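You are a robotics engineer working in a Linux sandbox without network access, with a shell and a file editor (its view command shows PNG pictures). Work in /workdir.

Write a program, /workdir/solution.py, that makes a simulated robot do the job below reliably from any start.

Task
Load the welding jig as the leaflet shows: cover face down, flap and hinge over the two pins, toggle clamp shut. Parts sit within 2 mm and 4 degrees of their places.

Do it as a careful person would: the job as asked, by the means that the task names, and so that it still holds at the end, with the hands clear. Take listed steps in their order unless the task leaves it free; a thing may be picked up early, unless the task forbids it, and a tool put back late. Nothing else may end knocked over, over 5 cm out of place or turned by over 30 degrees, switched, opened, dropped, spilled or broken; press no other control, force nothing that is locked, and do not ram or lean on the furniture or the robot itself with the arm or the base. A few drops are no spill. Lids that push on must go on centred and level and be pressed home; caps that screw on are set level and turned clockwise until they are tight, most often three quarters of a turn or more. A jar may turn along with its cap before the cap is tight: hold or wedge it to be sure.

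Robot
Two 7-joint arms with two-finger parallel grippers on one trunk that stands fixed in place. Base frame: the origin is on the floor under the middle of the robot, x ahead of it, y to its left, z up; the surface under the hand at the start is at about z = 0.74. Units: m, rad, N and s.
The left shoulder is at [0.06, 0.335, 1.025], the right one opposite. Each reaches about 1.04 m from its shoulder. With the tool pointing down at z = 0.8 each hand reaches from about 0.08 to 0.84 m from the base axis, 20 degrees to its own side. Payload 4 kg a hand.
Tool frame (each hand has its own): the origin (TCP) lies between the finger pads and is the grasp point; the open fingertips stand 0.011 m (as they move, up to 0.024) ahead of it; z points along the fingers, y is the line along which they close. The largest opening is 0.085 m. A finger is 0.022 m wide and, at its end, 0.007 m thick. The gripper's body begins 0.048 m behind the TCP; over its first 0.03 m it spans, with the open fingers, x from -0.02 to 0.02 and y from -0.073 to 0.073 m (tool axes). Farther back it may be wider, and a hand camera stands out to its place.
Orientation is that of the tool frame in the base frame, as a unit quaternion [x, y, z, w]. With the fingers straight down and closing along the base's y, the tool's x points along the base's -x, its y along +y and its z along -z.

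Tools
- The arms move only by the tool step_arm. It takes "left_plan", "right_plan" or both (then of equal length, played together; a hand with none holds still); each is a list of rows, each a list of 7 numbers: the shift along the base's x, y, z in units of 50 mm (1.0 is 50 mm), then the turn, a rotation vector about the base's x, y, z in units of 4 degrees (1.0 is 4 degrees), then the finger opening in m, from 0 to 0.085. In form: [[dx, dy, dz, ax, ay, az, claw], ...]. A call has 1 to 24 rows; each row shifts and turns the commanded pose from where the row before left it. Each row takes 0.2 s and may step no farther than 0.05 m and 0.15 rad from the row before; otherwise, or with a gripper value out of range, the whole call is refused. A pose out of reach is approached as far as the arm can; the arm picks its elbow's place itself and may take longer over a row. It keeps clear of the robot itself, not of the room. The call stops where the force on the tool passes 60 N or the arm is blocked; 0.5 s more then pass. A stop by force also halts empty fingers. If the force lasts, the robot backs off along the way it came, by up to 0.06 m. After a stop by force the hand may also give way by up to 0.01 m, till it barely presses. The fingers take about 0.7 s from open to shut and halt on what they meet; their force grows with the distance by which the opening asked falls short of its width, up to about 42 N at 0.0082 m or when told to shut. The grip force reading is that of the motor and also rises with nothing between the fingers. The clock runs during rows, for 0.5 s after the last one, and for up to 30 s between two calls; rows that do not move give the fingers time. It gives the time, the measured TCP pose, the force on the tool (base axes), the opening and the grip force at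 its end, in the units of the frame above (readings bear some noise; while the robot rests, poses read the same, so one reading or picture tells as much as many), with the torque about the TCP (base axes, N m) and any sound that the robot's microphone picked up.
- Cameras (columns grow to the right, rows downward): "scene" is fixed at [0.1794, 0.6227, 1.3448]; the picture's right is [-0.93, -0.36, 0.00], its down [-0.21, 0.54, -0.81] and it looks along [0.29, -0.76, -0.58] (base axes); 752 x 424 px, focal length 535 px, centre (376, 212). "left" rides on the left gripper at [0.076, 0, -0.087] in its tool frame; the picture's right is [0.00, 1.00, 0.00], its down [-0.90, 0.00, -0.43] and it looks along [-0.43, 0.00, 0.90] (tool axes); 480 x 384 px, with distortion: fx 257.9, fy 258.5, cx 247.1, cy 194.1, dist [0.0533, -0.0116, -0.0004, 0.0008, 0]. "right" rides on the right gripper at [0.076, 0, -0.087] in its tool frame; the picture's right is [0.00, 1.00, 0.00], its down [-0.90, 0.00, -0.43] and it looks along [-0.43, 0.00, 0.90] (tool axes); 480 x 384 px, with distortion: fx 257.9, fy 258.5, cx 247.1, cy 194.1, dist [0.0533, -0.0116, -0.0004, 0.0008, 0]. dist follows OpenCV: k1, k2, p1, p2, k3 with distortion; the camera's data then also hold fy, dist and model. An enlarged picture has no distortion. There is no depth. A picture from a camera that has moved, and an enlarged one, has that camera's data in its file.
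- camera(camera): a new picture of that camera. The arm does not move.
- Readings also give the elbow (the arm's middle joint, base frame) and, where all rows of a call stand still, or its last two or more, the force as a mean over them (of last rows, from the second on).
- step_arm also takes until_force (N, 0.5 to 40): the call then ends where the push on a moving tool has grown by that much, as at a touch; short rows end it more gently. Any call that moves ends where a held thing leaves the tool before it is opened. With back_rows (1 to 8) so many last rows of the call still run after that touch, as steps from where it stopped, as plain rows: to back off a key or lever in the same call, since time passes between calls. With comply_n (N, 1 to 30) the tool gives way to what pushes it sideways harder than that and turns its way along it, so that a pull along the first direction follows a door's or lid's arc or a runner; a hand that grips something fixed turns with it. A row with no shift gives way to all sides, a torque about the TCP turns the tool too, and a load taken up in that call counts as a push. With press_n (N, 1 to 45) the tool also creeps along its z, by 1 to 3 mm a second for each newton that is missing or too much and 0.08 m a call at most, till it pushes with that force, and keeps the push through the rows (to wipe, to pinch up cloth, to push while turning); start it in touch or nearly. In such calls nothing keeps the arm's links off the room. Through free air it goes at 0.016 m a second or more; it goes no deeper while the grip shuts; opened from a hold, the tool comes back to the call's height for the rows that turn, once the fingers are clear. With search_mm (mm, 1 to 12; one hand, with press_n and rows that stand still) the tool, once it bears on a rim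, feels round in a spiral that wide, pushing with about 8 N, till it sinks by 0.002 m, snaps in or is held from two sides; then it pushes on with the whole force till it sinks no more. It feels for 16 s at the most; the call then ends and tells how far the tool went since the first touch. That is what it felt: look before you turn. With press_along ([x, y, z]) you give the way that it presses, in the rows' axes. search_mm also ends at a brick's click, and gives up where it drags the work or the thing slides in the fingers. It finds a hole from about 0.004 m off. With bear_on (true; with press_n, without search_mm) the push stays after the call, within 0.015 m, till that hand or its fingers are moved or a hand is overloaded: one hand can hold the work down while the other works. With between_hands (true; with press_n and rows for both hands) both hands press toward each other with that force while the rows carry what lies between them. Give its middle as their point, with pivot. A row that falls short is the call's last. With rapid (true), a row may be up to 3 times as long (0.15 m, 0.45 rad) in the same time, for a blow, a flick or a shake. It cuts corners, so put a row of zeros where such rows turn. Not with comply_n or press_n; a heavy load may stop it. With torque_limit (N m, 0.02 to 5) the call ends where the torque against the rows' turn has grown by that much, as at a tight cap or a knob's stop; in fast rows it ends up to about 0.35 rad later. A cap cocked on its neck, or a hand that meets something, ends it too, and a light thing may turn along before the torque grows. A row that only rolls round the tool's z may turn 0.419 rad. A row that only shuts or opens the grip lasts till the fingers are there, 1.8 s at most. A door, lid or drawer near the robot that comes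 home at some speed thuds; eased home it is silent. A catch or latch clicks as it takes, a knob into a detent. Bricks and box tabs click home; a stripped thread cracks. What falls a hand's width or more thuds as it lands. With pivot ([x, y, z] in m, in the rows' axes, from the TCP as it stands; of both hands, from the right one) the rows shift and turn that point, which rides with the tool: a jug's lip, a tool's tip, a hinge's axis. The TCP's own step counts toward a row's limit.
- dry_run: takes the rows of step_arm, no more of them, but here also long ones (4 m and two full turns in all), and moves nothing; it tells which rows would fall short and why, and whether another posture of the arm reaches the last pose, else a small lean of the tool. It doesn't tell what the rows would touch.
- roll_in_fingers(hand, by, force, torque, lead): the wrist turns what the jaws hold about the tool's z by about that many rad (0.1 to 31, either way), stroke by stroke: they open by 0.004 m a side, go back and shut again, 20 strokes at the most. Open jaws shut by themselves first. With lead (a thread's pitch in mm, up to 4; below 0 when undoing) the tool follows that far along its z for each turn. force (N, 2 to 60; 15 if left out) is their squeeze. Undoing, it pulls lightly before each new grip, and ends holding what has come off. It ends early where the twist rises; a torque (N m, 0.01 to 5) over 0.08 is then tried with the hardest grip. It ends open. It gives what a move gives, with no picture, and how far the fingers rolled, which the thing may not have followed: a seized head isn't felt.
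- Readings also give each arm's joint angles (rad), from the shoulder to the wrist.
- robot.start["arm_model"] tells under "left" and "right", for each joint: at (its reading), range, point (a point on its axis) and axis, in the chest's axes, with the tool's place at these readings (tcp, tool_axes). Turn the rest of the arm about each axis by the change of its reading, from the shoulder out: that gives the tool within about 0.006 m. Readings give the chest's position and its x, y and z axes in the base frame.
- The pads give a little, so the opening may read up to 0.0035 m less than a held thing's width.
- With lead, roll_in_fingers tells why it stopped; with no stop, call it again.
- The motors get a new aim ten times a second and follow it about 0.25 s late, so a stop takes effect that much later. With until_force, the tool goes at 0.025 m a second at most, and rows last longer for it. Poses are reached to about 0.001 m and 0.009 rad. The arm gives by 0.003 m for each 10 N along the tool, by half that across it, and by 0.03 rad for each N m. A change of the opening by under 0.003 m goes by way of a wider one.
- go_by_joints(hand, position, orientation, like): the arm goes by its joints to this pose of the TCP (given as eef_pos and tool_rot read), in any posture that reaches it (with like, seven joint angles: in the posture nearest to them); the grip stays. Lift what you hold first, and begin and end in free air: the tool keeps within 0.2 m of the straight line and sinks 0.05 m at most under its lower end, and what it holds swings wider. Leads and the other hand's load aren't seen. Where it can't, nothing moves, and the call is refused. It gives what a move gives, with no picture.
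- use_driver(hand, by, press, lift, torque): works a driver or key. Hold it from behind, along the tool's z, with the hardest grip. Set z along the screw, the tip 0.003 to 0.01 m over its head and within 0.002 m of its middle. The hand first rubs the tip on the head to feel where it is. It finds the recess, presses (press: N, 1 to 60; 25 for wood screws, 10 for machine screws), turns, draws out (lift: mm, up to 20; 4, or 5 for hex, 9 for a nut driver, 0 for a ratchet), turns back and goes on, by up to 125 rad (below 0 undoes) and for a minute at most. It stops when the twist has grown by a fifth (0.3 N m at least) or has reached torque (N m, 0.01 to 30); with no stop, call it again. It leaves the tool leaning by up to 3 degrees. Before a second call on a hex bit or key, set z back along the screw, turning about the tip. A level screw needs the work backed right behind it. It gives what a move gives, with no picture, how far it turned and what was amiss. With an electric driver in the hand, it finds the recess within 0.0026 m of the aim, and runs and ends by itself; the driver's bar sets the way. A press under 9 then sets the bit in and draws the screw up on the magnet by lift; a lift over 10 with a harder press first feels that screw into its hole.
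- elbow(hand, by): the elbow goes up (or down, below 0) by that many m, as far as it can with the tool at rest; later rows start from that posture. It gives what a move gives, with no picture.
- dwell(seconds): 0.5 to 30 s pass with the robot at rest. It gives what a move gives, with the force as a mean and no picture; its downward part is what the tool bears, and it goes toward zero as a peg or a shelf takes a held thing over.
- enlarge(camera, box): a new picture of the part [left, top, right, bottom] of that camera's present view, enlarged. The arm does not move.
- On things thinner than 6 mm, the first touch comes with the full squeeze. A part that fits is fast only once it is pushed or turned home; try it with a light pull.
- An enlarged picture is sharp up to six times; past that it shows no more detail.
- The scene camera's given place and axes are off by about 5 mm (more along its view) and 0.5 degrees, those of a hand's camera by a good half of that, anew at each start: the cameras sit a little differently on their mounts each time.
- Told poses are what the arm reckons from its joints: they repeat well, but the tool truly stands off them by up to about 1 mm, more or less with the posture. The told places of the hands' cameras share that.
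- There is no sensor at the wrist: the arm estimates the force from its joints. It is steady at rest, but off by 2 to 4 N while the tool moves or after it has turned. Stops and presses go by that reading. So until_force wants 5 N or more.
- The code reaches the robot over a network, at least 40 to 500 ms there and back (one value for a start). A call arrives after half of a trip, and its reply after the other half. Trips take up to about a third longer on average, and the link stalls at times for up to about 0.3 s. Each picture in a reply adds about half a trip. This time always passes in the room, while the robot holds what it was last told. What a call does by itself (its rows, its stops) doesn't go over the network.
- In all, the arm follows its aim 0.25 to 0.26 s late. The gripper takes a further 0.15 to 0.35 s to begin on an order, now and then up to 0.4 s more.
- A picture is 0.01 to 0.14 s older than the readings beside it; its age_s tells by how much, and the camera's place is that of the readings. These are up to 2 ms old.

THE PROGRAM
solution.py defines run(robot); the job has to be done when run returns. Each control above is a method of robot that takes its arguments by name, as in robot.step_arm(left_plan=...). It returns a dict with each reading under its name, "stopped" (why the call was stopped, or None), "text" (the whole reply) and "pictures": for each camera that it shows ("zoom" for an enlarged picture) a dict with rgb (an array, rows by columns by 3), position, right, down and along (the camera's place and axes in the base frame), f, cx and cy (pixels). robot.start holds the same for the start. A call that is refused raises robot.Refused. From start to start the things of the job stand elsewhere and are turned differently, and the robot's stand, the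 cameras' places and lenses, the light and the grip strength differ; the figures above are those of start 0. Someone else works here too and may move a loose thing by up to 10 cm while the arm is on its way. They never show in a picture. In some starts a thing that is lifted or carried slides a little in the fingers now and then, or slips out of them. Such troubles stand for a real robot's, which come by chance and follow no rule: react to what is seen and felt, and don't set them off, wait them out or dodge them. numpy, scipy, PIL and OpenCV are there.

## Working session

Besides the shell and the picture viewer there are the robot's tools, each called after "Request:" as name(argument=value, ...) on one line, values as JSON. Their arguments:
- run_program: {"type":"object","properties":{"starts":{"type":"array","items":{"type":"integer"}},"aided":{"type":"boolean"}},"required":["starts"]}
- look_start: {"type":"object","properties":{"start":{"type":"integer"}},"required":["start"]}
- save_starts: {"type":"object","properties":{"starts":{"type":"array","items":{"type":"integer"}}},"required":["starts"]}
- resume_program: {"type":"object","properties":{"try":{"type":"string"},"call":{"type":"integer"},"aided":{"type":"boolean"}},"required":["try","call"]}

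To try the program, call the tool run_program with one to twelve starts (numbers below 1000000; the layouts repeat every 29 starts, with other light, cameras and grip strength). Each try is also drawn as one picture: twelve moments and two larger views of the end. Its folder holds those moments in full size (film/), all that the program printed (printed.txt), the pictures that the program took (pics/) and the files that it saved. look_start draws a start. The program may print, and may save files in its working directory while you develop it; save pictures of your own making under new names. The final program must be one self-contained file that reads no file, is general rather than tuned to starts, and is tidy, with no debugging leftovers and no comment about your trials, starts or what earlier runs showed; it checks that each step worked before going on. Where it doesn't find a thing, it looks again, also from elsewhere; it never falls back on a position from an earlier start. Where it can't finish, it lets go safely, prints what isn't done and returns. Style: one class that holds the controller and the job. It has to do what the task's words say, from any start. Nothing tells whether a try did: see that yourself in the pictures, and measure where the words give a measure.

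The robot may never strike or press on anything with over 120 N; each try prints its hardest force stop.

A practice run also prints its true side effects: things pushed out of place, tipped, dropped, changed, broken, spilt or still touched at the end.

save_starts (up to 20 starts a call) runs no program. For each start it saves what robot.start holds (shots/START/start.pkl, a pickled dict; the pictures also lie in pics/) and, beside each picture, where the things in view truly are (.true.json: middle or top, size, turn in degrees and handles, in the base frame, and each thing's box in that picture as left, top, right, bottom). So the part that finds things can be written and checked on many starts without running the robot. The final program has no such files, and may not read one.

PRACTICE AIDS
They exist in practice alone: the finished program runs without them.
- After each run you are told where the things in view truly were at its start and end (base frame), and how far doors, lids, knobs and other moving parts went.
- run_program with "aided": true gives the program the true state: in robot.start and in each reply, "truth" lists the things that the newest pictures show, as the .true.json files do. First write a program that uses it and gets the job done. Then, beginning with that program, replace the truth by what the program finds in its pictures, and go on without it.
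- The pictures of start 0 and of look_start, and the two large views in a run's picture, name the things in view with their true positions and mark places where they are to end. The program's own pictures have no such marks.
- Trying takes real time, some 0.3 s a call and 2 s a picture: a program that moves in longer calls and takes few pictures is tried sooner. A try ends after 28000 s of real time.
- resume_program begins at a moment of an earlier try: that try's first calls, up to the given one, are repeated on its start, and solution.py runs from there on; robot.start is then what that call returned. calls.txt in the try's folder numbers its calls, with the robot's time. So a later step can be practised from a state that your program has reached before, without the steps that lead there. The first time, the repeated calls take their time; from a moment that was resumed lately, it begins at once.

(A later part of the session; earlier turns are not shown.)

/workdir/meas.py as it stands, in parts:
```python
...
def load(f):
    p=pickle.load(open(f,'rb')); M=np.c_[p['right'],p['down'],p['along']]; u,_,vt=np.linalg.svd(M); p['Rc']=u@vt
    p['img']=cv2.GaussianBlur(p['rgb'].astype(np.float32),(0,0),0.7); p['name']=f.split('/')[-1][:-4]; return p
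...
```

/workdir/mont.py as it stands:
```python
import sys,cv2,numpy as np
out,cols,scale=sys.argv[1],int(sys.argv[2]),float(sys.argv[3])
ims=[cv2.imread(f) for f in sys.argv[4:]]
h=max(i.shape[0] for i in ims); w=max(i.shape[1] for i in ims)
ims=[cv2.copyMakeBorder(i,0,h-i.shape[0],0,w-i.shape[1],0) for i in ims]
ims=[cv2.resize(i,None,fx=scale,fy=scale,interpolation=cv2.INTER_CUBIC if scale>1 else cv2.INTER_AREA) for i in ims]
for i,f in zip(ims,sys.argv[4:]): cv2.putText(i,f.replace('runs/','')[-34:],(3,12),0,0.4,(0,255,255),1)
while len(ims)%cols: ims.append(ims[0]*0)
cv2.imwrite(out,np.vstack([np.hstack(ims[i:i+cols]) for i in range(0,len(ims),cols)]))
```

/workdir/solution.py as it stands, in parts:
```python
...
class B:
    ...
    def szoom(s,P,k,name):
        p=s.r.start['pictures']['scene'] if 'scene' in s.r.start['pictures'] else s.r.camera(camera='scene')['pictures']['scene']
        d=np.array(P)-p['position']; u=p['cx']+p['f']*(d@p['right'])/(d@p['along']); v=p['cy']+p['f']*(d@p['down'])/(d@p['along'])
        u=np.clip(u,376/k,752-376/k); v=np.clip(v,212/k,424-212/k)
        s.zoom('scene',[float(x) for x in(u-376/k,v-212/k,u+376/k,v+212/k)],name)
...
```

Request:
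run_program(starts=[13,14,15,16,17,18,20,21,23,24,26,27], aided=true)

```text
start 13: the program ran to its end; ended at 49 s after 31 calls; force stops 0; side effects: none; picture: runs/012_start13/film.png
truly, at the start (base frame, m): pressed cover middle [0.531, 0.215, 0.764], turned 90.0 degrees; tabbed flap middle [0.463, 0.057, 0.764], turned -90.0 degrees; flat hinge middle [0.581, -0.165, 0.759], turned -90.0 degrees; toggle clamp middle [0.491, -0.065, 0.829], turned to 95.0 degrees (shut 0.0, open 95.0); water tube middle [0.613, -0.365, 0.783], turned -90.0 degrees; copper shank middle [0.689, -0.365, 0.783], turned -90.0 degrees; leaflet middle [0.807, 0.062, 0.873], turned -81.0 degrees; electrode cap middle [0.601, -0.455, 0.752], turned -90.0 degrees
truly, at the end (base frame, m): pressed cover middle [0.531, 0.215, 0.764], turned 90.0 degrees; tabbed flap middle [0.463, 0.057, 0.764], turned -90.0 degrees; flat hinge middle [0.581, -0.165, 0.759], turned -90.0 degrees; toggle clamp middle [0.491, -0.065, 0.829], turned to 95.0 degrees (shut 0.0, open 95.0); leaflet middle [0.807, 0.062, 0.873], turned -81.0 degrees; water tube middle [0.613, -0.365, 0.783], turned -90.0 degrees; electrode cap middle [0.601, -0.455, 0.752], turned -90.0 degrees; copper shank middle [0.689, -0.365, 0.783], turned -90.0 degrees
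truly, parts that move: toggle clamp turns from 0 (shut) to 95 (open) degrees: 95 at the start, 95 to 95 on the way, 95 at the end

start 14: the program ran to its end; ended at 50 s after 31 calls; force stops 0; side effects: none; picture: runs/012_start14/film.png
truly, at the start (base frame, m): pressed cover middle [0.531, 0.065, 0.764], turned 90.0 degrees; tabbed flap middle [0.562, -0.165, 0.764], turned 168.0 degrees; flat hinge middle [0.581, -0.315, 0.759], turned -90.0 degrees; toggle clamp middle [0.491, -0.215, 0.829], turned to 95.0 degrees (shut 0.0, open 95.0); water tube middle [0.613, -0.515, 0.783], turned -90.0 degrees; copper shank middle [0.689, -0.515, 0.783], turned -90.0 degrees
truly, at the end (base frame, m): pressed cover middle [0.531, 0.065, 0.764], turned 90.0 degrees; tabbed flap middle [0.562, -0.165, 0.764], turned 168.0 degrees; flat hinge middle [0.581, -0.315, 0.759], turned -90.0 degrees; toggle clamp middle [0.491, -0.215, 0.829], turned to 95.0 degrees (shut 0.0, open 95.0); leaflet middle [0.814, -0.087, 0.873], turned -97.0 degrees; water tube middle [0.613, -0.515, 0.783], turned -90.0 degrees; electrode cap middle [0.601, -0.605, 0.752], turned -90.0 degrees; copper shank middle [0.689, -0.515, 0.783], turned -90.0 degrees
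truly, parts that move: toggle clamp turns from 0 (shut) to 95 (open) degrees: 95 at the start, 95 to 95 on the way, 95 at the end

start 15: the program ran to its end; ended at 59 s after 31 calls; force stops 0; side effects: none; picture: runs/012_start15/film.png
truly, at the start (base frame, m): pressed cover middle [0.481, 0.215, 0.764], turned 90.0 degrees; tabbed flap middle [0.456, 0.065, 0.764], turned -172.0 degrees; flat hinge middle [0.531, -0.165, 0.759], turned -90.0 degrees; toggle clamp middle [0.441, -0.065, 0.829], turned to 95.0 degrees (shut 0.0, open 95.0); water tube middle [0.563, -0.365, 0.783], turned -90.0 degrees; leaflet middle [0.758, 0.084, 0.873], turned -86.0 degrees; copper shank middle [0.639, -0.365, 0.783], turned -90.0 degrees
truly, at the end (base frame, m): pressed cover middle [0.481, 0.215, 0.764], turned 90.0 degrees; tabbed flap middle [0.456, 0.065, 0.764], turned -172.0 degrees; flat hinge middle [0.531, -0.165, 0.759], turned -90.0 degrees; toggle clamp middle [0.441, -0.065, 0.829], turned to 95.0 degrees (shut 0.0, open 95.0); water tube middle [0.563, -0.365, 0.783], turned -90.0 degrees; leaflet middle [0.758, 0.084, 0.873], turned -86.0 degrees; electrode cap middle [0.551, -0.455, 0.752], turned -90.0 degrees; copper shank middle [0.639, -0.365, 0.783], turned -90.0 degrees
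truly, parts that move: toggle clamp turns from 0 (shut) to 95 (open) degrees: 95 at the start, 95 to 95 on the way, 95 at the end

start 16: the program ran to its end; ended at 54 s after 31 calls; force stops 0; side effects: none; picture: runs/012_start16/film.png
truly, at the start (base frame, m): pressed cover middle [0.431, 0.165, 0.764], turned 90.0 degrees; tabbed flap middle [0.446, 0.04, 0.764], turned -27.0 degrees; flat hinge middle [0.481, -0.215, 0.759], turned -90.0 degrees; toggle clamp middle [0.391, -0.115, 0.829], turned to 95.0 degrees (shut 0.0, open 95.0); leaflet middle [0.715, 0.028, 0.873], turned -91.0 degrees; water tube middle [0.513, -0.415, 0.783], turned -90.0 degrees; copper shank middle [0.589, -0.415, 0.783], turned -90.0 degrees
truly, at the end (base frame, m): pressed cover middle [0.431, 0.165, 0.764], turned 90.0 degrees; tabbed flap middle [0.446, 0.04, 0.764], turned -27.0 degrees; flat hinge middle [0.481, -0.215, 0.759], turned -90.0 degrees; toggle clamp middle [0.391, -0.115, 0.829], turned to 95.0 degrees (shut 0.0, open 95.0); water tube middle [0.513, -0.415, 0.783], turned -90.0 degrees; copper shank middle [0.589, -0.415, 0.783], turned -90.0 degrees; leaflet middle [0.715, 0.028, 0.873], turned -91.0 degrees; electrode cap middle [0.501, -0.505, 0.752], turned -90.0 degrees
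truly, parts that move: toggle clamp turns from 0 (shut) to 95 (open) degrees: 95 at the start, 95 to 95 on the way, 95 at the end

start 17: the program ran to its end; ended at 50 s after 31 calls; force stops 0; side effects: none; picture: runs/012_start17/film.png
truly, at the start (base frame, m): pressed cover middle [0.431, 0.215, 0.764], turned 90.0 degrees; tabbed flap middle [0.272, -0.061, 0.755], turned 173.0 degrees; flat hinge middle [0.481, -0.165, 0.759], turned -90.0 degrees; toggle clamp middle [0.391, -0.065, 0.829], turned to 95.0 degrees (shut 0.0, open 95.0); water tube middle [0.513, -0.365, 0.783], turned -90.0 degrees; copper shank middle [0.589, -0.365, 0.783], turned -90.0 degrees; leaflet middle [0.731, 0.023, 0.873], turned -88.0 degrees; electrode cap middle [0.501, -0.455, 0.752], turned -90.0 degrees
truly, at the end (base frame, m): pressed cover middle [0.431, 0.215, 0.764], turned 90.0 degrees; tabbed flap middle [0.272, -0.061, 0.755], turned 173.0 degrees; flat hinge middle [0.481, -0.165, 0.759], turned -90.0 degrees; toggle clamp middle [0.391, -0.065, 0.829], turned to 95.0 degrees (shut 0.0, open 95.0); water tube middle [0.513, -0.365, 0.783], turned -90.0 degrees; copper shank middle [0.589, -0.365, 0.783], turned -90.0 degrees; electrode cap middle [0.501, -0.455, 0.752], turned -90.0 degrees; leaflet middle [0.731, 0.023, 0.873], turned -88.0 degrees
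truly, parts that move: toggle clamp turns from 0 (shut) to 95 (open) degrees: 95 at the start, 95 to 95 on the way, 95 at the end

start 18: the program ran to its end; ended at 54 s after 31 calls; force stops 0; side effects: none; picture: runs/012_start18/film.png
truly, at the start (base frame, m): pressed cover middle [0.481, 0.065, 0.764], turned 90.0 degrees; tabbed flap middle [0.479, -0.068, 0.764], turned 136.0 degrees; flat hinge middle [0.531, -0.315, 0.759], turned -90.0 degrees; toggle clamp middle [0.441, -0.215, 0.829], turned to 95.0 degrees (shut 0.0, open 95.0); water tube middle [0.563, -0.515, 0.783], turned -90.0 degrees; copper shank middle [0.639, -0.515, 0.783], turned -90.0 degrees; leaflet middle [0.722, -0.1, 0.873], turned -86.0 degrees; electrode cap middle [0.551, -0.605, 0.752], turned -90.0 degrees
truly, at the end (base frame, m): pressed cover middle [0.481, 0.065, 0.764], turned 90.0 degrees; tabbed flap middle [0.479, -0.068, 0.764], turned 136.0 degrees; flat hinge middle [0.531, -0.315, 0.759], turned -90.0 degrees; toggle clamp middle [0.441, -0.215, 0.829], turned to 95.0 degrees (shut 0.0, open 95.0); leaflet middle [0.722, -0.1, 0.873], turned -86.0 degrees; water tube middle [0.563, -0.515, 0.783], turned -90.0 degrees; electrode cap middle [0.551, -0.605, 0.752], turned -90.0 degrees; copper shank middle [0.639, -0.515, 0.783], turned -90.0 degrees
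truly, parts that move: toggle clamp turns from 0 (shut) to 95 (open) degrees: 95 at the start, 95 to 95 on the way, 95 at the end

start 20: the program ran to its end; ended at 50 s after 31 calls; force stops 0; side effects: none; picture: runs/012_start20/film.png
truly, at the start (base frame, m): pressed cover middle [0.481, 0.215, 0.764], turned 90.0 degrees; tabbed flap middle [0.447, 0.059, 0.764], turned 109.0 degrees; flat hinge middle [0.531, -0.165, 0.759], turned -90.0 degrees; toggle clamp middle [0.441, -0.065, 0.829], turned to 95.0 degrees (shut 0.0, open 95.0); water tube middle [0.563, -0.365, 0.783], turned -90.0 degrees; copper shank middle [0.639, -0.365, 0.783], turned -90.0 degrees; electrode cap middle [0.551, -0.455, 0.752], turned -90.0 degrees; leaflet middle [0.787, 0.047, 0.873], turned -103.0 degrees
truly, at the end (base frame, m): pressed cover middle [0.481, 0.215, 0.764], turned 90.0 degrees; tabbed flap middle [0.447, 0.059, 0.764], turned 109.0 degrees; flat hinge middle [0.531, -0.165, 0.759], turned -90.0 degrees; toggle clamp middle [0.441, -0.065, 0.829], turned to 95.0 degrees (shut 0.0, open 95.0); water tube middle [0.563, -0.365, 0.783], turned -90.0 degrees; leaflet middle [0.787, 0.047, 0.873], turned -103.0 degrees; copper shank middle [0.639, -0.365, 0.783], turned -90.0 degrees; electrode cap middle [0.551, -0.455, 0.752], turned -90.0 degrees
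truly, parts that move: toggle clamp turns from 0 (shut) to 95 (open) degrees: 95 at the start, 95 to 95 on the way, 95 at the end

start 21: the program ran to its end; ended at 48 s after 31 calls; force stops 0; side effects: none; picture: runs/012_start21/film.png
truly, at the start (base frame, m): pressed cover middle [0.431, 0.165, 0.764], turned 90.0 degrees; tabbed flap middle [0.459, -0.108, 0.759], turned -105.0 degrees; flat hinge middle [0.481, -0.215, 0.759], turned -90.0 degrees; leaflet middle [0.698, 0.056, 0.873], turned -91.0 degrees; toggle clamp middle [0.391, -0.115, 0.829], turned to 95.0 degrees (shut 0.0, open 95.0); water tube middle [0.513, -0.415, 0.783], turned -90.0 degrees; copper shank middle [0.589, -0.415, 0.783], turned -90.0 degrees; electrode cap middle [0.501, -0.505, 0.752], turned -90.0 degrees
truly, at the end (base frame, m): pressed cover middle [0.431, 0.165, 0.764], turned 90.0 degrees; tabbed flap middle [0.459, -0.108, 0.759], turned -105.0 degrees; flat hinge middle [0.481, -0.215, 0.759], turned -90.0 degrees; toggle clamp middle [0.391, -0.115, 0.829], turned to 95.0 degrees (shut 0.0, open 95.0); water tube middle [0.513, -0.415, 0.783], turned -90.0 degrees; leaflet middle [0.698, 0.056, 0.873], turned -91.0 degrees; copper shank middle [0.589, -0.415, 0.783], turned -90.0 degrees; electrode cap middle [0.501, -0.505, 0.752], turned -90.0 degrees
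truly, parts that move: toggle clamp turns from 0 (shut) to 95 (open) degrees: 95 at the start, 95 to 95 on the way, 95 at the end

start 23: the program ran to its end; ended at 59 s after 31 calls; force stops 0; side effects: none; picture: runs/012_start23/film.png
truly, at the start (base frame, m): pressed cover middle [0.481, 0.115, 0.764], turned 90.0 degrees; tabbed flap middle [0.36, -0.288, 0.759], turned 92.0 degrees; flat hinge middle [0.531, -0.265, 0.759], turned -90.0 degrees; water tube middle [0.563, -0.465, 0.783], turned -90.0 degrees; copper shank middle [0.639, -0.465, 0.783], turned -90.0 degrees; electrode cap middle [0.551, -0.555, 0.752], turned -90.0 degrees; toggle clamp middle [0.441, -0.165, 0.829], turned to 95.0 degrees (shut 0.0, open 95.0); leaflet middle [0.89, -0.62, 0.873], turned -90.0 degrees; leaflet middle [0.77, 0.048, 0.873], turned -93.0 degrees
truly, at the end (base frame, m): pressed cover middle [0.481, 0.115, 0.764], turned 90.0 degrees; tabbed flap middle [0.36, -0.288, 0.759], turned 92.0 degrees; flat hinge middle [0.531, -0.265, 0.759], turned -90.0 degrees; toggle clamp middle [0.441, -0.165, 0.829], turned to 95.0 degrees (shut 0.0, open 95.0); water tube middle [0.563, -0.465, 0.783], turned -90.0 degrees; leaflet middle [0.77, 0.048, 0.873], turned -93.0 degrees; electrode cap middle [0.551, -0.555, 0.752], turned -90.0 degrees; copper shank middle [0.639, -0.465, 0.783], turned -90.0 degrees
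truly, parts that move: toggle clamp turns from 0 (shut) to 95 (open) degrees: 95 at the start, 95 to 95 on the way, 95 at the end

start 24: the program ran to its end; ended at 55 s after 31 calls; force stops 0; side effects: none; picture: runs/012_start24/film.png
truly, at the start (base frame, m): pressed cover middle [0.531, 0.165, 0.764], turned 90.0 degrees; tabbed flap middle [0.471, -0.164, 0.762], turned -14.0 degrees; flat hinge middle [0.581, -0.215, 0.759], turned -90.0 degrees; toggle clamp middle [0.491, -0.115, 0.829], turned to 95.0 degrees (shut 0.0, open 95.0); water tube middle [0.613, -0.415, 0.783], turned -90.0 degrees; electrode cap middle [0.601, -0.505, 0.752], turned -90.0 degrees
truly, at the end (base frame, m): pressed cover middle [0.531, 0.165, 0.764], turned 90.0 degrees; tabbed flap middle [0.471, -0.164, 0.762], turned -14.0 degrees; flat hinge middle [0.581, -0.215, 0.759], turned -90.0 degrees; toggle clamp middle [0.491, -0.115, 0.829], turned to 95.0 degrees (shut 0.0, open 95.0); water tube middle [0.613, -0.415, 0.783], turned -90.0 degrees; leaflet middle [0.839, 0.041, 0.873], turned -98.0 degrees; electrode cap middle [0.601, -0.505, 0.752], turned -90.0 degrees; copper shank middle [0.689, -0.415, 0.783], turned -90.0 degrees
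truly, parts that move: toggle clamp turns from 0 (shut) to 95 (open) degrees: 95 at the start, 95 to 95 on the way, 95 at the end

start 26: the program ran to its end; ended at 64 s after 31 calls; force stops 0; side effects: none; picture: runs/012_start26/film.png
truly, at the start (base frame, m): pressed cover middle [0.431, 0.165, 0.764], turned 90.0 degrees; tabbed flap middle [0.264, -0.191, 0.748], turned -109.0 degrees; flat hinge middle [0.481, -0.215, 0.759], turned -90.0 degrees; toggle clamp middle [0.391, -0.115, 0.829], turned to 95.0 degrees (shut 0.0, open 95.0); water tube middle [0.513, -0.415, 0.783], turned -90.0 degrees; copper shank middle [0.589, -0.415, 0.783], turned -90.0 degrees; leaflet middle [0.682, 0.086, 0.873], turned -97.0 degrees; electrode cap middle [0.501, -0.505, 0.752], turned -90.0 degrees
truly, at the end (base frame, m): pressed cover middle [0.431, 0.165, 0.764], turned 90.0 degrees; tabbed flap middle [0.264, -0.191, 0.748], turned -109.0 degrees; flat hinge middle [0.481, -0.215, 0.759], turned -90.0 degrees; toggle clamp middle [0.391, -0.115, 0.829], turned to 95.0 degrees (shut 0.0, open 95.0); water tube middle [0.513, -0.415, 0.783], turned -90.0 degrees; leaflet middle [0.682, 0.086, 0.873], turned -97.0 degrees; copper shank middle [0.589, -0.415, 0.783], turned -90.0 degrees; electrode cap middle [0.501, -0.505, 0.752], turned -90.0 degrees
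truly, parts that move: toggle clamp turns from 0 (shut) to 95 (open) degrees: 95 at the start, 95 to 95 on the way, 95 at the end

start 27: the program ran to its end; ended at 54 s after 31 calls; force stops 0; side effects: none; picture: runs/012_start27/film.png
truly, at the start (base frame, m): pressed cover middle [0.431, 0.165, 0.764], turned 90.0 degrees; tabbed flap middle [0.279, -0.079, 0.755], turned -177.0 degrees; flat hinge middle [0.481, -0.215, 0.759], turned -90.0 degrees; toggle clamp middle [0.391, -0.115, 0.829], turned to 95.0 degrees (shut 0.0, open 95.0); water tube middle [0.513, -0.415, 0.783], turned -90.0 degrees; copper shank middle [0.589, -0.415, 0.783], turned -90.0 degrees; leaflet middle [0.701, 0.039, 0.873], turned -98.0 degrees; electrode cap middle [0.501, -0.505, 0.752], turned -90.0 degrees
truly, at the end (base frame, m): pressed cover middle [0.431, 0.165, 0.764], turned 90.0 degrees; tabbed flap middle [0.279, -0.079, 0.755], turned -177.0 degrees; flat hinge middle [0.481, -0.215, 0.759], turned -90.0 degrees; toggle clamp middle [0.391, -0.115, 0.829], turned to 95.0 degrees (shut 0.0, open 95.0); water tube middle [0.513, -0.415, 0.783], turned -90.0 degrees; leaflet middle [0.701, 0.039, 0.873], turned -98.0 degrees; copper shank middle [0.589, -0.415, 0.783], turned -90.0 degrees; electrode cap middle [0.501, -0.505, 0.752], turned -90.0 degrees
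truly, parts that move: toggle clamp turns from 0 (shut) to 95 (open) degrees: 95 at the start, 95 to 95 on the way, 95 at the end
```

```bash
cd /workdir; cp solution.py collect.py; python3 mont.py v/a.png 7 0.52 runs/01[012]_start*/flap0.png
```

```text
(no output)
```

View /workdir/v/a.png

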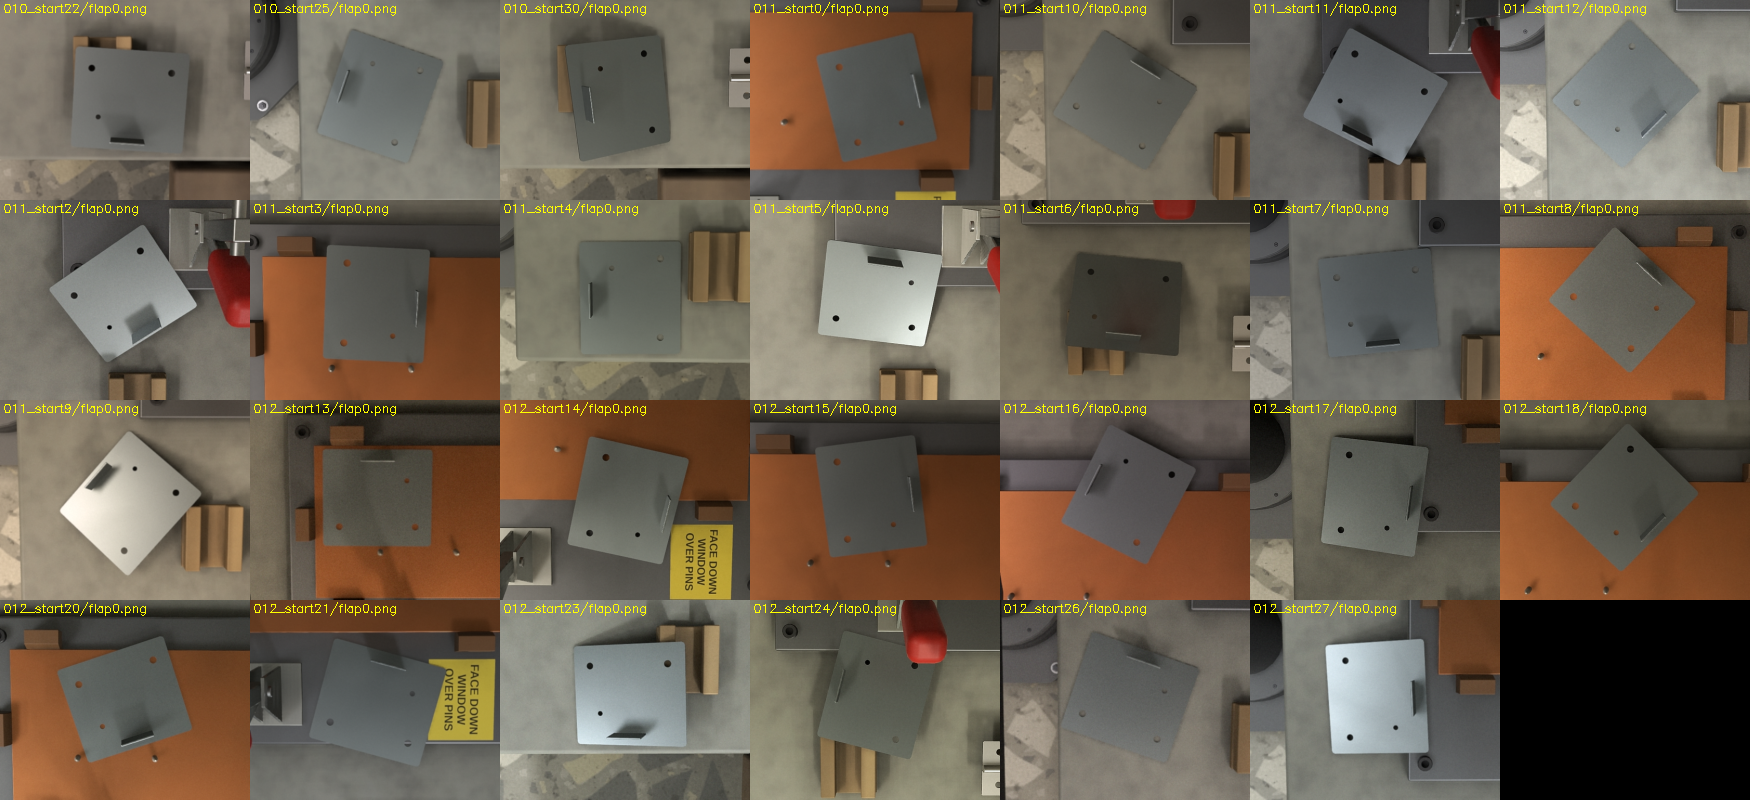

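```bash
cd /workdir; mkdir -p src; cat > src/a_head.py <<'EOF'
"""Load the welding jig: cover face down, flap and hinge over the pins, toggle clamp shut.

Everything is found by fitting edge models to the hand cameras' pictures. Poses are 4 x 4
matrices in the base frame. The jig's frame lies in the middle of its copper bed, with x
along the bed away from the pins and the clamp on the -y side. A part's frame lies in the
middle of its underside and has the jig's axes when the part is seated.
"""
from itertools import product
from types import SimpleNamespace

import cv2
import numpy as np
from scipy import fft
from scipy.spatial.transform import Rotation

MM = 0.001


def shift(x=0.0, y=0.0, z=0.0):
    pose = np.eye(4)
    pose[:3, 3] = x, y, z
    return pose


def turn(x=0.0, y=0.0, z=0.0):
    """The pose turned by this rotation vector, in degrees."""
    pose = np.eye(4)
    pose[:3, :3] = cv2.Rodrigues(np.radians([x, y, z]))[0]
    return pose


def inverse(pose):
    return np.linalg.inv(pose)


def apply(pose, points):
    return np.asarray(points) @ pose[:3, :3].T + pose[:3, 3]


def rotation(pose):
    """A pose's rotation vector, in degrees."""
    return Rotation.from_matrix(pose[:3, :3]).as_rotvec(degrees=True)


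def heading(pose):
    """How far a pose's y axis is turned about the vertical, in degrees."""
    return np.degrees(np.arctan2(-pose[0, 1], pose[1, 1]))


def unit(vectors):
    return vectors / np.maximum(np.linalg.norm(vectors, axis=-1, keepdims=True), 1e-12)


# An edge model has a row for each sample: its point, its tangent and the height of the wall
# under it. The material lies to the left of the tangent. Sizes are given in mm.

def line(start, end, count, wall=0.0):
    start, end = np.array(start, float), np.array(end, float)
    points = start + (np.arange(count)[:, None] + 0.5) / count * (end - start)
    return np.c_[points * MM, np.tile([*unit(end - start), wall * MM], (count, 1))]


def outline(x0, x1, y0, y1, z, spacing, wall=0.0, corner=2.0, opening=False):
    corners = np.array([(x0, y0, z), (x1, y0, z), (x1, y1, z), (x0, y1, z)], float)
    if opening:
        corners = corners[::-1]
    sides = []
    for start, end in zip(corners, np.roll(corners, -1, axis=0)):
        trim = corner * unit(end - start)
        count = round((np.linalg.norm(end - start) - 2 * corner) / spacing)
        sides.append(line(start + trim, end - trim, max(count, 1), wall))
    return np.vstack(sides)


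def hole(x, y, z, diameter, count):
    angle = np.arange(count) * 2 * np.pi / count
    cos, sin, one = np.cos(angle), np.sin(angle), np.ones(count)
    points = np.c_[x + diameter / 2 * cos, y + diameter / 2 * sin, z * one]
    return np.c_[points * MM, sin, -cos, 0 * one, z * MM * one]


TABLE_Z = 0.74
BED_HEIGHT = 16 * MM
SHEET = 1.2
PINS = np.array([(-66, -19.5, 0), (-14, -19.5, 0)]) * MM

JIG = SimpleNamespace(
    name="jig", radius=0.17, grid=2.5 * MM,
    edges=np.vstack([outline(-111, 111, -53, 53, 0, 5, wall=5),
                     outline(-128, 128, -124, 72, -5, 16, wall=11),
                     outline(60, 102, -122, -70, -5, 5)]))
COVER = SimpleNamespace(
    name="cover", radius=0.125, grid=1.5 * MM, lookalikes=(0, 180),
    edges=np.vstack([outline(-109.5, 109.5, -52, 52, 8, 12, wall=8, corner=12),
                     outline(-79, -1, -34, 34, SHEET, 4, wall=SHEET, opening=True),
                     hole(-94.5, -27, SHEET, 10, 12)]
                    + [outline(x - 10.3, x + 10.3, y - 1.5, y + 1.5, SHEET, 20, wall=SHEET,
                               corner=1.4, opening=True)
                       for x in (25.5, 53.5, 81.5) for y in np.linspace(-34.3, 34.3, 10)]))
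FLAP = SimpleNamespace(
    name="flap", radius=0.05, grid=1.5 * MM, lookalikes=(0, 90, 180, 270),
    edges=np.vstack([outline(-37, 37, -33, 33, SHEET, 5, wall=SHEET),
                     hole(-26, -19.5, SHEET, 4.6, 12), hole(26, -19.5, SHEET, 4.6, 12),
                     hole(20, 12, SHEET, 3.5, 8),
                     line((-11, 26, 17), (11, 26, 17), 8)]))
HINGE = SimpleNamespace(
    name="hinge", radius=0.043, grid=1.5 * MM, lookalikes=(0,),
    edges=np.vstack([outline(-37.5, 37.5, -19, 19, SHEET, 5, wall=SHEET)]
                    + [hole(x, y, SHEET, 4.6, 10) for x in (-26, 0, 26) for y in (-11.5, 11.5)]))


def fingertip(width):
    """How far the fingertips stand ahead of the TCP at this opening."""
    return np.sqrt(0.0575 ** 2 - (width / 2 - 0.0055) ** 2) - 0.033


class JigLoader:
    def __init__(self, robot):
        self.mount = {"left": np.eye(4), "right": np.eye(4)}

EOF
cat > src/c_vision.py <<'EOF'
    # ---------------------------------------------------------------- pictures

    def make_view(self, hand, picture, tool, width):
        """Prepare an undistorted picture for fitting, with the fingers masked out."""
        camera = shift(*picture["position"])
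        axes = np.c_[picture["right"], picture["down"], picture["along"]]
        camera[:3, :3] = Rotation.from_matrix(axes).as_matrix()
        image = cv2.GaussianBlur(picture["rgb"].astype(np.float32), (0, 0), 0.8)
        grain = np.percentile(np.linalg.norm(np.diff(image, axis=1), axis=2), 40)
        view = SimpleNamespace(
            hand=hand, camera=camera, tool=tool, image=image, grain=max(grain, 0.4),
            f=picture["f"], centre=np.array([picture["cx"], picture["cy"]]) - 0.5,
            free=np.ones(image.shape[:2], np.uint8))
        tip, half = fingertip(width), width / 2
        sections = [(0.013, half - 0.002, half + 0.010, tip + 0.001),
                    (0.013, half - 0.002, half + 0.020, tip - 0.036),
                    (0.016, half - 0.004, half + 0.030, tip - 0.050),
                    (0.022, 0.0, 0.075, -0.060)]
        for side, (near, far) in product((-1, 1), zip(sections, sections[1:])):
            corners = [(sign * x, side * y, z) for x, *ys, z in (near, far)
                       for y in ys for sign in (-1, 1)]
            pixels = self.project(view, apply(tool, corners))
            cv2.fillConvexPoly(view.free, cv2.convexHull(pixels.astype(np.int32)), 0)
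        cv2.rectangle(view.free, (0, 0), view.free.shape[::-1], 0, 6)
        return view

    def camera_pose(self, view):
        return view.camera @ self.mount[view.hand]

    def project(self, view, points):
        camera = self.camera_pose(view)
        local = (points - camera[:3, 3]) @ camera[:3, :3]
        return local[..., :2] / np.maximum(local[..., 2:], 0.005) * view.f + view.centre

    @staticmethod
    def sample(image, pixels, interpolation=cv2.INTER_LINEAR):
        return cv2.remap(image, pixels.astype(np.float32), None, interpolation)

    # ---------------------------------------------------------------- edge fitting

    def match_edges(self, thing, pose, view, reach):
        """For each visible sample of the model, the best picture edge within reach of it."""
        camera = self.camera_pose(view)
        points = apply(pose, thing.edges[:, :3])
        tangents = thing.edges[:, 3:6] @ pose[:3, :3].T
        up = pose[:3, 2]
        # Where a wall shows, the edge seen may lie anywhere between its top and its foot.
        shows = np.sum(np.cross(tangents, up) * (camera[:3, 3] - points), axis=1) > 0
        half_wall = shows * thing.edges[:, 6] / 2
        points = points - half_wall[:, None] * up
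        pixels = self.project(view, points)
        seen = self.sample(view.free, pixels[None], cv2.INTER_NEAREST)[0] > 0
        if not seen.any():
            return None
        points, tangents, pixels = points[seen], tangents[seen], pixels[seen]

        normals = unit(np.cross(tangents, points - camera[:3, 3]))
        along = unit(self.project(view, points + 1e-4 * tangents) - pixels)
        across = np.c_[along[:, 1], -along[:, 0]]
        scale = np.sum((self.project(view, points + 1e-4 * normals) - pixels) * across, 1) / 1e-4
        pixel = 1 / np.abs(scale)
        span = np.maximum(reach / pixel, 2.0)
        steps = np.arange(-np.ceil(span.max()) - 2, np.ceil(span.max()) + 3)
        strip = pixels[:, None] + steps[:, None] * across[:, None]
        profile = sum(self.sample(view.image, strip + side * along[:, None])
                      for side in (-1.5, 0, 1.5)) / 3
        slope = np.linalg.norm(np.diff(profile, axis=1), axis=2) / view.grain
        before, here, after = slope[:, :-2], slope[:, 1:-1], slope[:, 2:]
        places = steps[1:-2] + 0.5 + 0.5 * (after - before) / np.maximum(
            2 * here - before - after, 1e-6)
        peaks = (here >= before) & (here > after) & (here > 1.5)
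        peaks &= self.sample(view.free, strip[:, 1:-2], cv2.INTER_NEAREST) > 0
        merit = peaks * here / (here + 6) * np.maximum(1 - (places / span[:, None]) ** 2, 0)
        best = np.arange(len(points)), merit.argmax(axis=1)
        return SimpleNamespace(
            index=np.flatnonzero(seen), points=points, normals=normals, pixel=pixel,
            offset=places[best] / scale, slack=half_wall[seen] * np.abs(normals @ up),
            strength=(merit[best] > 0) * np.clip(here[best] / 2 - 0.5, 0, 1))

    @staticmethod
    def edge_weights(match, offset, reach):
        variance = (0.3 * match.pixel) ** 2 + match.slack ** 2 + (reach / 8) ** 2
        return match.strength / variance / (1 + offset ** 2 / (6 * variance)) ** 2

    @staticmethod
    def jacobian(match, frame):
        """How the samples move along their normals as this frame shifts and turns."""
        normals = match.normals @ frame[:3, :3]
        return np.c_[normals, np.cross(apply(inverse(frame), match.points), normals)]

    @staticmethod
    def stepped(pose, step):
        return pose @ shift(*step[:3]) @ turn(*np.degrees(step[3:]))

    def fit(self, thing, pose, views, reaches=(6, 4, 2.5, 1.5, 1, 0.7)):
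        """Refine a pose on the edges in these views, searching less far each round (mm)."""
        for reach in np.array(reaches) * MM:
            matches = [self.match_edges(thing, pose, view, reach) for view in views]
            pairs = [(match, self.jacobian(match, pose)) for match in matches if match]
            step = np.zeros(6)
            for _ in range(4):
                normal = np.diag([1, 1, 1] + [thing.radius ** 2] * 3) * 4 / reach ** 2
                right = np.zeros(6)
                for match, rows in pairs:
                    weights = self.edge_weights(match, match.offset - rows @ step, reach)
                    normal += rows.T * weights @ rows
                    right += rows.T * weights @ match.offset
                step = np.linalg.solve(normal, right)
            pose = self.stepped(pose, step)
        return pose

    def support(self, thing, pose, views):
        """The share of the model's visible edges that the pictures bear out."""
        found = seen = 0
        for view in views:
            match = self.match_edges(thing, pose, view, 1.5 * MM)
            if match:
                error = np.maximum(np.abs(match.offset) - match.slack, 0)
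                found += match.strength @ np.exp(-(error / (0.3 * MM + 0.5 * match.pixel)) ** 2)
                seen += len(error)
        return found / max(seen, 0.5 * len(thing.edges))

    def calibrate(self, hand, views, move_jig):
        """Fit how a camera sits on its hand (and where the jig stands) to views of the jig."""
        prior = np.diag(np.array([3 * MM] * 3 + [np.radians(0.3)] * 3) ** -2.0)
        for reach in np.array([8, 6, 4, 2.5, 1.5, 1, 1]) * MM:
            mount = self.mount[hand]
            normal, right = np.zeros((9, 9)), np.zeros(9)
            normal[:6, :6] = prior
            normal[6:, 6:] = np.eye(3) * (1 if move_jig else 1e14)
            right[:6] = -prior @ np.r_[mount[:3, 3], np.radians(rotation(mount))]
            for view in views:
                match = self.match_edges(JIG, self.jig, view, reach)
                if not match:
                    continue
                rows = np.c_[-self.jacobian(match, self.camera_pose(view)),
                             self.jacobian(match, self.jig)[:, [0, 1, 5]]]
                # The samples of one view share the arm's error, so they count for fewer.
                weights = self.edge_weights(match, match.offset, reach) / 30
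                normal += rows.T * weights @ rows
                right += rows.T * weights @ match.offset
            step = np.linalg.solve(normal, right)
            self.mount[hand] = self.stepped(mount, step[:6])
            self.jig = self.jig @ shift(*step[6:8]) @ turn(z=np.degrees(step[8]))

    # ---------------------------------------------------------------- searching

    def candidates(self, thing, view, centre, extent, count):
        """Level poses within extent of centre where the view's edges resemble the model."""
        size = fft.next_fast_len(int(2 * (extent + thing.radius) / thing.grid))
        fine = ((np.arange(2 * size) - 0.5) / 2 - size // 2) * thing.grid
        plane = np.stack(np.broadcast_arrays(fine[None], fine[:, None], 0.0), axis=-1)
        pixels = self.project(view, plane + centre)
        image = cv2.GaussianBlur(self.sample(view.image, pixels), (0, 0), 1.0)
        free = cv2.erode(self.sample(view.free, pixels, cv2.INTER_NEAREST), np.ones((5, 5)))
        dx, dy = (cv2.Sobel(image, -1, *order) / 8 for order in ((1, 0), (0, 1)))
        # Edge directions are kept as doubled angles, so that clutter cancels out.
        field = np.sum((dx + 1j * dy) ** 2, axis=2)
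        power = np.abs(field)
        field *= free / (cv2.dilate(power, np.ones((5, 5))) + (1.5 * view.grain) ** 2)
        spectrum = fft.fft2(field.reshape(size, 2, size, 2).mean(axis=(1, 3)).astype(np.complex64))
        wave = 2 * np.pi ** 2 * (fft.fftfreq(size)[None] ** 2 + fft.fftfreq(size)[:, None] ** 2)
        spectrum *= np.exp(-0.8 ** 2 * wave) - np.exp(-3.0 ** 2 * wave)

        best, best_yaw = np.full((size, size), -np.inf, np.float32), np.zeros((size, size))
        for yaw in np.arange(0, 360, np.degrees(2.5 * thing.grid / thing.radius)):
            spin = np.exp(1j * np.radians(yaw))
            cells = (thing.edges[:, 0] + 1j * thing.edges[:, 1]) * spin / thing.grid
            template = np.zeros((size, size), np.complex64)
            np.add.at(template, (np.rint(cells.imag).astype(int), np.rint(cells.real).astype(int)),
                      -((thing.edges[:, 3] + 1j * thing.edges[:, 4]) * spin) ** 2)
            score = fft.ifft2(spectrum * fft.fft2(template).conj()).real
            best_yaw[score > best] = yaw
            best = np.maximum(best, score)
        poses = []
        for _ in range(count):
            row, column = np.unravel_index(best.argmax(), best.shape)
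            place = centre + np.array([column - size // 2, row - size // 2, 0]) * thing.grid
            poses.append(shift(*place) @ turn(z=best_yaw[row, column]))
            cv2.circle(best, (int(column), int(row)), int(0.25 * thing.radius / thing.grid), -1e9, -1)
        return poses

    def best_fit(self, thing, guesses, views, keep=3):
        """Fit every guess roughly and the best few finely; gives (support, pose)."""
        def ranked(poses):
            return sorted(((self.support(thing, pose, views), pose) for pose in poses),
                          key=lambda entry: -entry[0])
        rough = ranked(self.fit(thing, guess, views, (7, 4, 2)) for guess in guesses)
        return ranked(self.fit(thing, pose, views, (4, 2.5, 1.5, 1, 0.7)) for _, pose in rough[:keep])[0]

    def search(self, thing, views, centre, extent):
        """The best supported pose of a loose part near centre; gives (support, pose)."""
        guesses = [pose for view in views
                   for pose in self.candidates(thing, view, centre, extent, 3)]
        guesses = [pose @ turn(z=yaw) for pose in guesses for yaw in thing.lookalikes]
        _, pose = self.best_fit(thing, guesses, views)
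        level = shift(*pose[:2, 3], centre[2]) @ turn(z=heading(pose))
        guesses = [pose] + [level @ turn(x, y) for x, y in product((-15, 0, 15), repeat=2)]
        guesses = [pose @ turn(z=yaw) for pose in guesses for yaw in thing.lookalikes]
        return self.best_fit(thing, guesses, views)

EOF
cat > off.py <<'EOF'
import os
os.environ['OMP_NUM_THREADS']=os.environ['OPENBLAS_NUM_THREADS']='1'
import glob,pickle,time,sys
exec(''.join(open(f).read() for f in sorted(glob.glob('/workdir/src/*.py'))))
cv2.setNumThreads(1)
np.set_printoptions(precision=2,suppress=True,linewidth=170)
from multiprocessing import Pool
DIRS=sorted(glob.glob('/workdir/runs/01[012]_start*'))
START=pickle.load(open('/workdir/shots/0/start.pkl','rb'))
def new(): return JigLoader(SimpleNamespace(start=START))
def lv(L,d,n,hand='right'):
    p=pickle.load(open(f'{d}/{n}.pkl','rb')); t=shift(*p['tcp']); t[:3,:3]=p['R']
    v=L.make_view(hand,p,t,p['w']); v.T=p['T']; v.rgb=p['rgb']; return v
def draw(L,v,items,s=1):
    im=v.rgb[:,:,::-1].copy(); c,_=cv2.findContours(v.free,cv2.RETR_LIST,cv2.CHAIN_APPROX_NONE); cv2.drawContours(im,c,-1,(255,0,255),1)
    im=cv2.resize(im,None,fx=s,fy=s,interpolation=cv2.INTER_CUBIC)
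    for th,pose in items:
        for u in L.project(v,apply(pose,th.edges[:,:3])): cv2.circle(im,tuple(int(round((a+.5)*s-.5)) for a in u),1,(0,255,0),-1)
    return im
EOF
cat > t1.py <<'EOF'
from off import *
def one(d):
    L=new(); t0=time.time()
    V=[lv(L,d,'C%d'%i) for i in range(5)]
    piv=V[0].T['clamp']['pivot']; J=np.array([piv[0]+0.04,piv[1]+0.088,0.756])
    c=L.candidates(JIG,V[0],np.array([0.5,0,0.756]),0.3,3)
    sup=[L.best_fit(JIG,[g],V[:1])[0] for g in c]
    L.jig=c[0]; e0=(L.jig[:3,3]-J)*1000
    L.calibrate('right',V,True)
    s=L.support(JIG,L.jig,V)
    L.calibrate('left',[lv(L,d,'L%d'%i,'left') for i in range(2)],False)
    pickle.dump((L.jig,L.mount),open(d+'/cal.pk','wb'))
    m=L.mount['right']; l=L.mount['left']
    return f"{d[-7:]} {np.array(sup)} {e0[:2]} -> {(L.jig[:2,3]-J[:2])*1000} {heading(L.jig):.2f} s{s:.2f} {m[:3,3]*1000} {rotation(m)} L {l[:3,3]*1000} {rotation(l)} g{V[0].grain:.1f} {time.time()-t0:.1f}s"
for r in Pool(2).imap(one,DIRS): print(r)
EOF
python3 t1.py
```

```text
start22 [0.67 0.45 0.37] [-1.   2.5] -> [-0.16 -0.15] -0.04 s0.70 [-1.65 -0.32  3.94] [ 0.05 -0.09 -0.02] L [ 0.3   2.26 -3.84] [ 0.05 -0.16  0.1 ] g0.8 1.2s
start25 [0.68 0.41 0.46] [-1.  0.] -> [-0.2  -1.82] 0.43 s0.43 [-0.45  0.91 -2.17] [ 0.01 -0.24 -0.11] L [ 1.29 -0.35 -2.18] [ 0.08  0.03 -0.29] g0.7 0.9s
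start30 [0.7  0.48 0.39] [-1.  -2.5] -> [ 1.27 -1.06] 0.16 s0.71 [1.63 2.48 3.83] [ 0.2  -0.08 -0.06] L [ 1.84  1.55 -3.02] [ 0.14 -0.31 -0.24] g0.8 0.9s
_start0 [0.7  0.49 0.42] [-1.   2.5] -> [-1.84  1.07] 0.02 s0.71 [-2.44  1.33 -1.99] [0.33 0.1  0.08] L [-0.31 -1.11  0.12] [ 0.11 -0.12 -0.13] g0.8 1.1s
start10 [0.71 0.42 0.41] [1.5 0. ] -> [0.48 1.39] 0.31 s0.72 [ 1.28 -0.94 -2.4 ] [0.12 0.1  0.04] L [-1.07  1.18  2.74] [-0.01  0.07 -0.15] g0.8 0.9s
start11 [0.68 0.45 0.42] [1.5 2.5] -> [1.42 1.03] 0.30 s0.70 [-0.57  0.33  2.41] [0.14 0.11 0.05] L [-0.45 -1.94  3.12] [-0.02  0.11 -0.34] g1.0 0.8s
start12 [0.74 0.47 0.41] [-3.5  0. ] -> [-0.59  0.55] -0.07 s0.71 [ 0.15  0.8  -0.32] [-0.04  0.2   0.1 ] L [-0.4 -1.  -0.8] [ 0.1  -0.04 -0.09] g1.3 1.0s
_start2 [0.67 0.44 0.44] [-1.  0.] -> [-1.1 -1. ] 0.20 s0.69 [0.34 1.46 2.48] [ 0.38 -0.08 -0.04] L [-0.3  -1.33  5.94] [ 0.04 -0.04 -0.26] g1.3 0.7s
_start3 [0.65 0.38 0.4 ] [1.5 0. ] -> [-0.06 -0.84] -0.19 s0.67 [ 1.59 -1.82  6.26] [ 0.24 -0.16 -0.1 ] L [ 1.17  0.26 -3.08] [ 0.3  -0.13  0.34] g0.8 0.8s
_start4 [0.73 0.48 0.39] [-1.  5.] -> [0.7  3.07] 0.11 s0.32 [0.31 0.3  2.06] [ 0.07 -0.14 -0.07] L [ 0.14  0.64 -4.36] [0.16 0.19 0.08] g0.8 0.6s
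_start5 [0.72 0.49 0.46] [1.5 2.5] -> [ 1.26 -0.53] 0.06 s0.69 [-0.81 -1.15  1.07] [-0.12 -0.08 -0.02] L [ 1.08  2.24 -3.32] [-0.17  0.36  0.04] g1.2 0.9s
_start6 [0.72 0.42 0.45] [-1.  0.] -> [ 0.65 -0.62] 0.07 s0.72 [-0.34  1.   -3.51] [ 0.08 -0.02 -0.  ] L [ 2.56  2.28 -0.85] [-0.02  0.04  0.14] g0.9 0.9s
_start7 [0.73 0.45 0.49] [4.  2.5] -> [1.16 0.18] 0.23 s0.46 [-1.02  0.27  1.54] [ 0.29 -0.03 -0.  ] L [-2.59  1.4  -1.6 ] [ 0.21 -0.16 -0.04] g0.8 0.9s
_start8 [0.67 0.43 0.37] [1.5 0. ] -> [-0.77  0.85] 0.70 s0.69 [ 1.58 -0.45 -1.44] [ 0.24 -0.06 -0.05] L [-2.03 -1.95 -2.96] [ 0.03  0.14 -0.33] g1.6 0.8s
_start9 [0.7  0.45 0.35] [1.5 0. ] -> [-0.32 -1.31] 0.21 s0.72 [ 0.29 -1.43 -4.47] [ 0.06 -0.1  -0.05] L [1.29 0.08 2.21] [ 0.04  0.02 -0.04] g1.0 0.9s
start13 [0.62 0.58 0.39] [-1.  0.] -> [ 0.59 -1.19] 0.20 s0.50 [-0.15  2.08 -3.25] [ 0.31 -0.11 -0.05] L [ 2.22 -0.54  0.75] [ 0.09  0.05 -0.4 ] g1.5 0.9s
start14 [0.69 0.41 0.48] [1.5 2.5] -> [-0.63  0.36] 0.13 s0.67 [ 0.05 -1.38  1.55] [ 0.23 -0.02 -0.01] L [-3.36  0.83  4.08] [ 0.03 -0.07 -0.1 ] g1.0 0.9s
start15 [0.65 0.35 0.35] [-1.  0.] -> [0.67 0.92] -0.06 s0.65 [ 1.68  1.05 -0.04] [-0.01  0.08  0.01] L [ 0.89 -1.91  3.39] [0.03 0.08 0.12] g0.7 0.6s
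start16 [0.61 0.38 0.4 ] [-3.5  2.5] -> [-1.99  1.16] 0.53 s0.33 [0.46 1.48 0.22] [ 0.09 -0.23 -0.12] L [ 0.18  1.85 -1.56] [-0.06  0.33 -0.26] g0.9 0.6s
start17 [0.71 0.4  0.38] [-3.5 -2.5] -> [-0.25 -0.77] 0.14 s0.70 [ 1.87  1.4  -4.34] [-0.    0.1   0.02] L [ 0.61 -1.14  4.1 ] [ 0.03 -0.   -0.13] g1.3 0.8s
start18 [0.62 0.38 0.37] [-1.  0.] -> [-0.61  0.55] -0.14 s0.65 [1.25 0.96 2.03] [ 0.11 -0.16 -0.09] L [-0.02  1.51  2.01] [-0.1   0.03 -0.08] g1.0 0.6s
start20 [0.66 0.58 0.4 ] [-1.  -2.5] -> [ 0.64 -0.96] -0.18 s0.67 [ 1.05 -1.59 -0.68] [-0.12 -0.01 -0.02] L [ 0.71 -0.19 -4.7 ] [ 0.12 -0.01 -0.01] g1.2 1.0s
start21 [0.64 0.61 0.48] [4.  2.5] -> [3.64 1.33] 0.40 s0.31 [ 0.3  -1.03  4.14] [ 0.09 -0.16 -0.08] L [-1.27  1.88 -1.27] [-0.13  0.08 -0.28] g1.0 0.7s
start23 [0.7  0.37 0.43] [-3.5 -2.5] -> [-1.41 -0.84] 0.10 s0.68 [-0.06  2.38  6.51] [0.13 0.19 0.08] L [-2.64  0.69 -0.23] [ 0.09 -0.07 -0.23] g1.4 0.6s
start24 [0.7  0.41 0.45] [-1.  0.] -> [1.62 0.39] 0.15 s0.71 [ 0.57  2.92 -5.97] [ 0.15 -0.14 -0.08] L [-0.19 -0.89  4.13] [ 0.06 -0.1   0.04] g1.1 0.8s
start26 [0.65 0.4  0.44] [-1.   2.5] -> [0.48 1.16] -0.24 s0.67 [-2.22 -2.16  3.22] [-0.1   0.1   0.08] L [-1.71  0.13  1.76] [ 0.03 -0.1   0.08] g1.4 0.6s
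start27 [0.66 0.44 0.43] [1.5 0. ] -> [1.12 0.31] 0.20 s0.72 [0.54 0.38 0.35] [0.14 0.08 0.03] L [-0.57  0.39 -0.78] [ 0.09 -0.09  0.14] g1.2 0.8s
```

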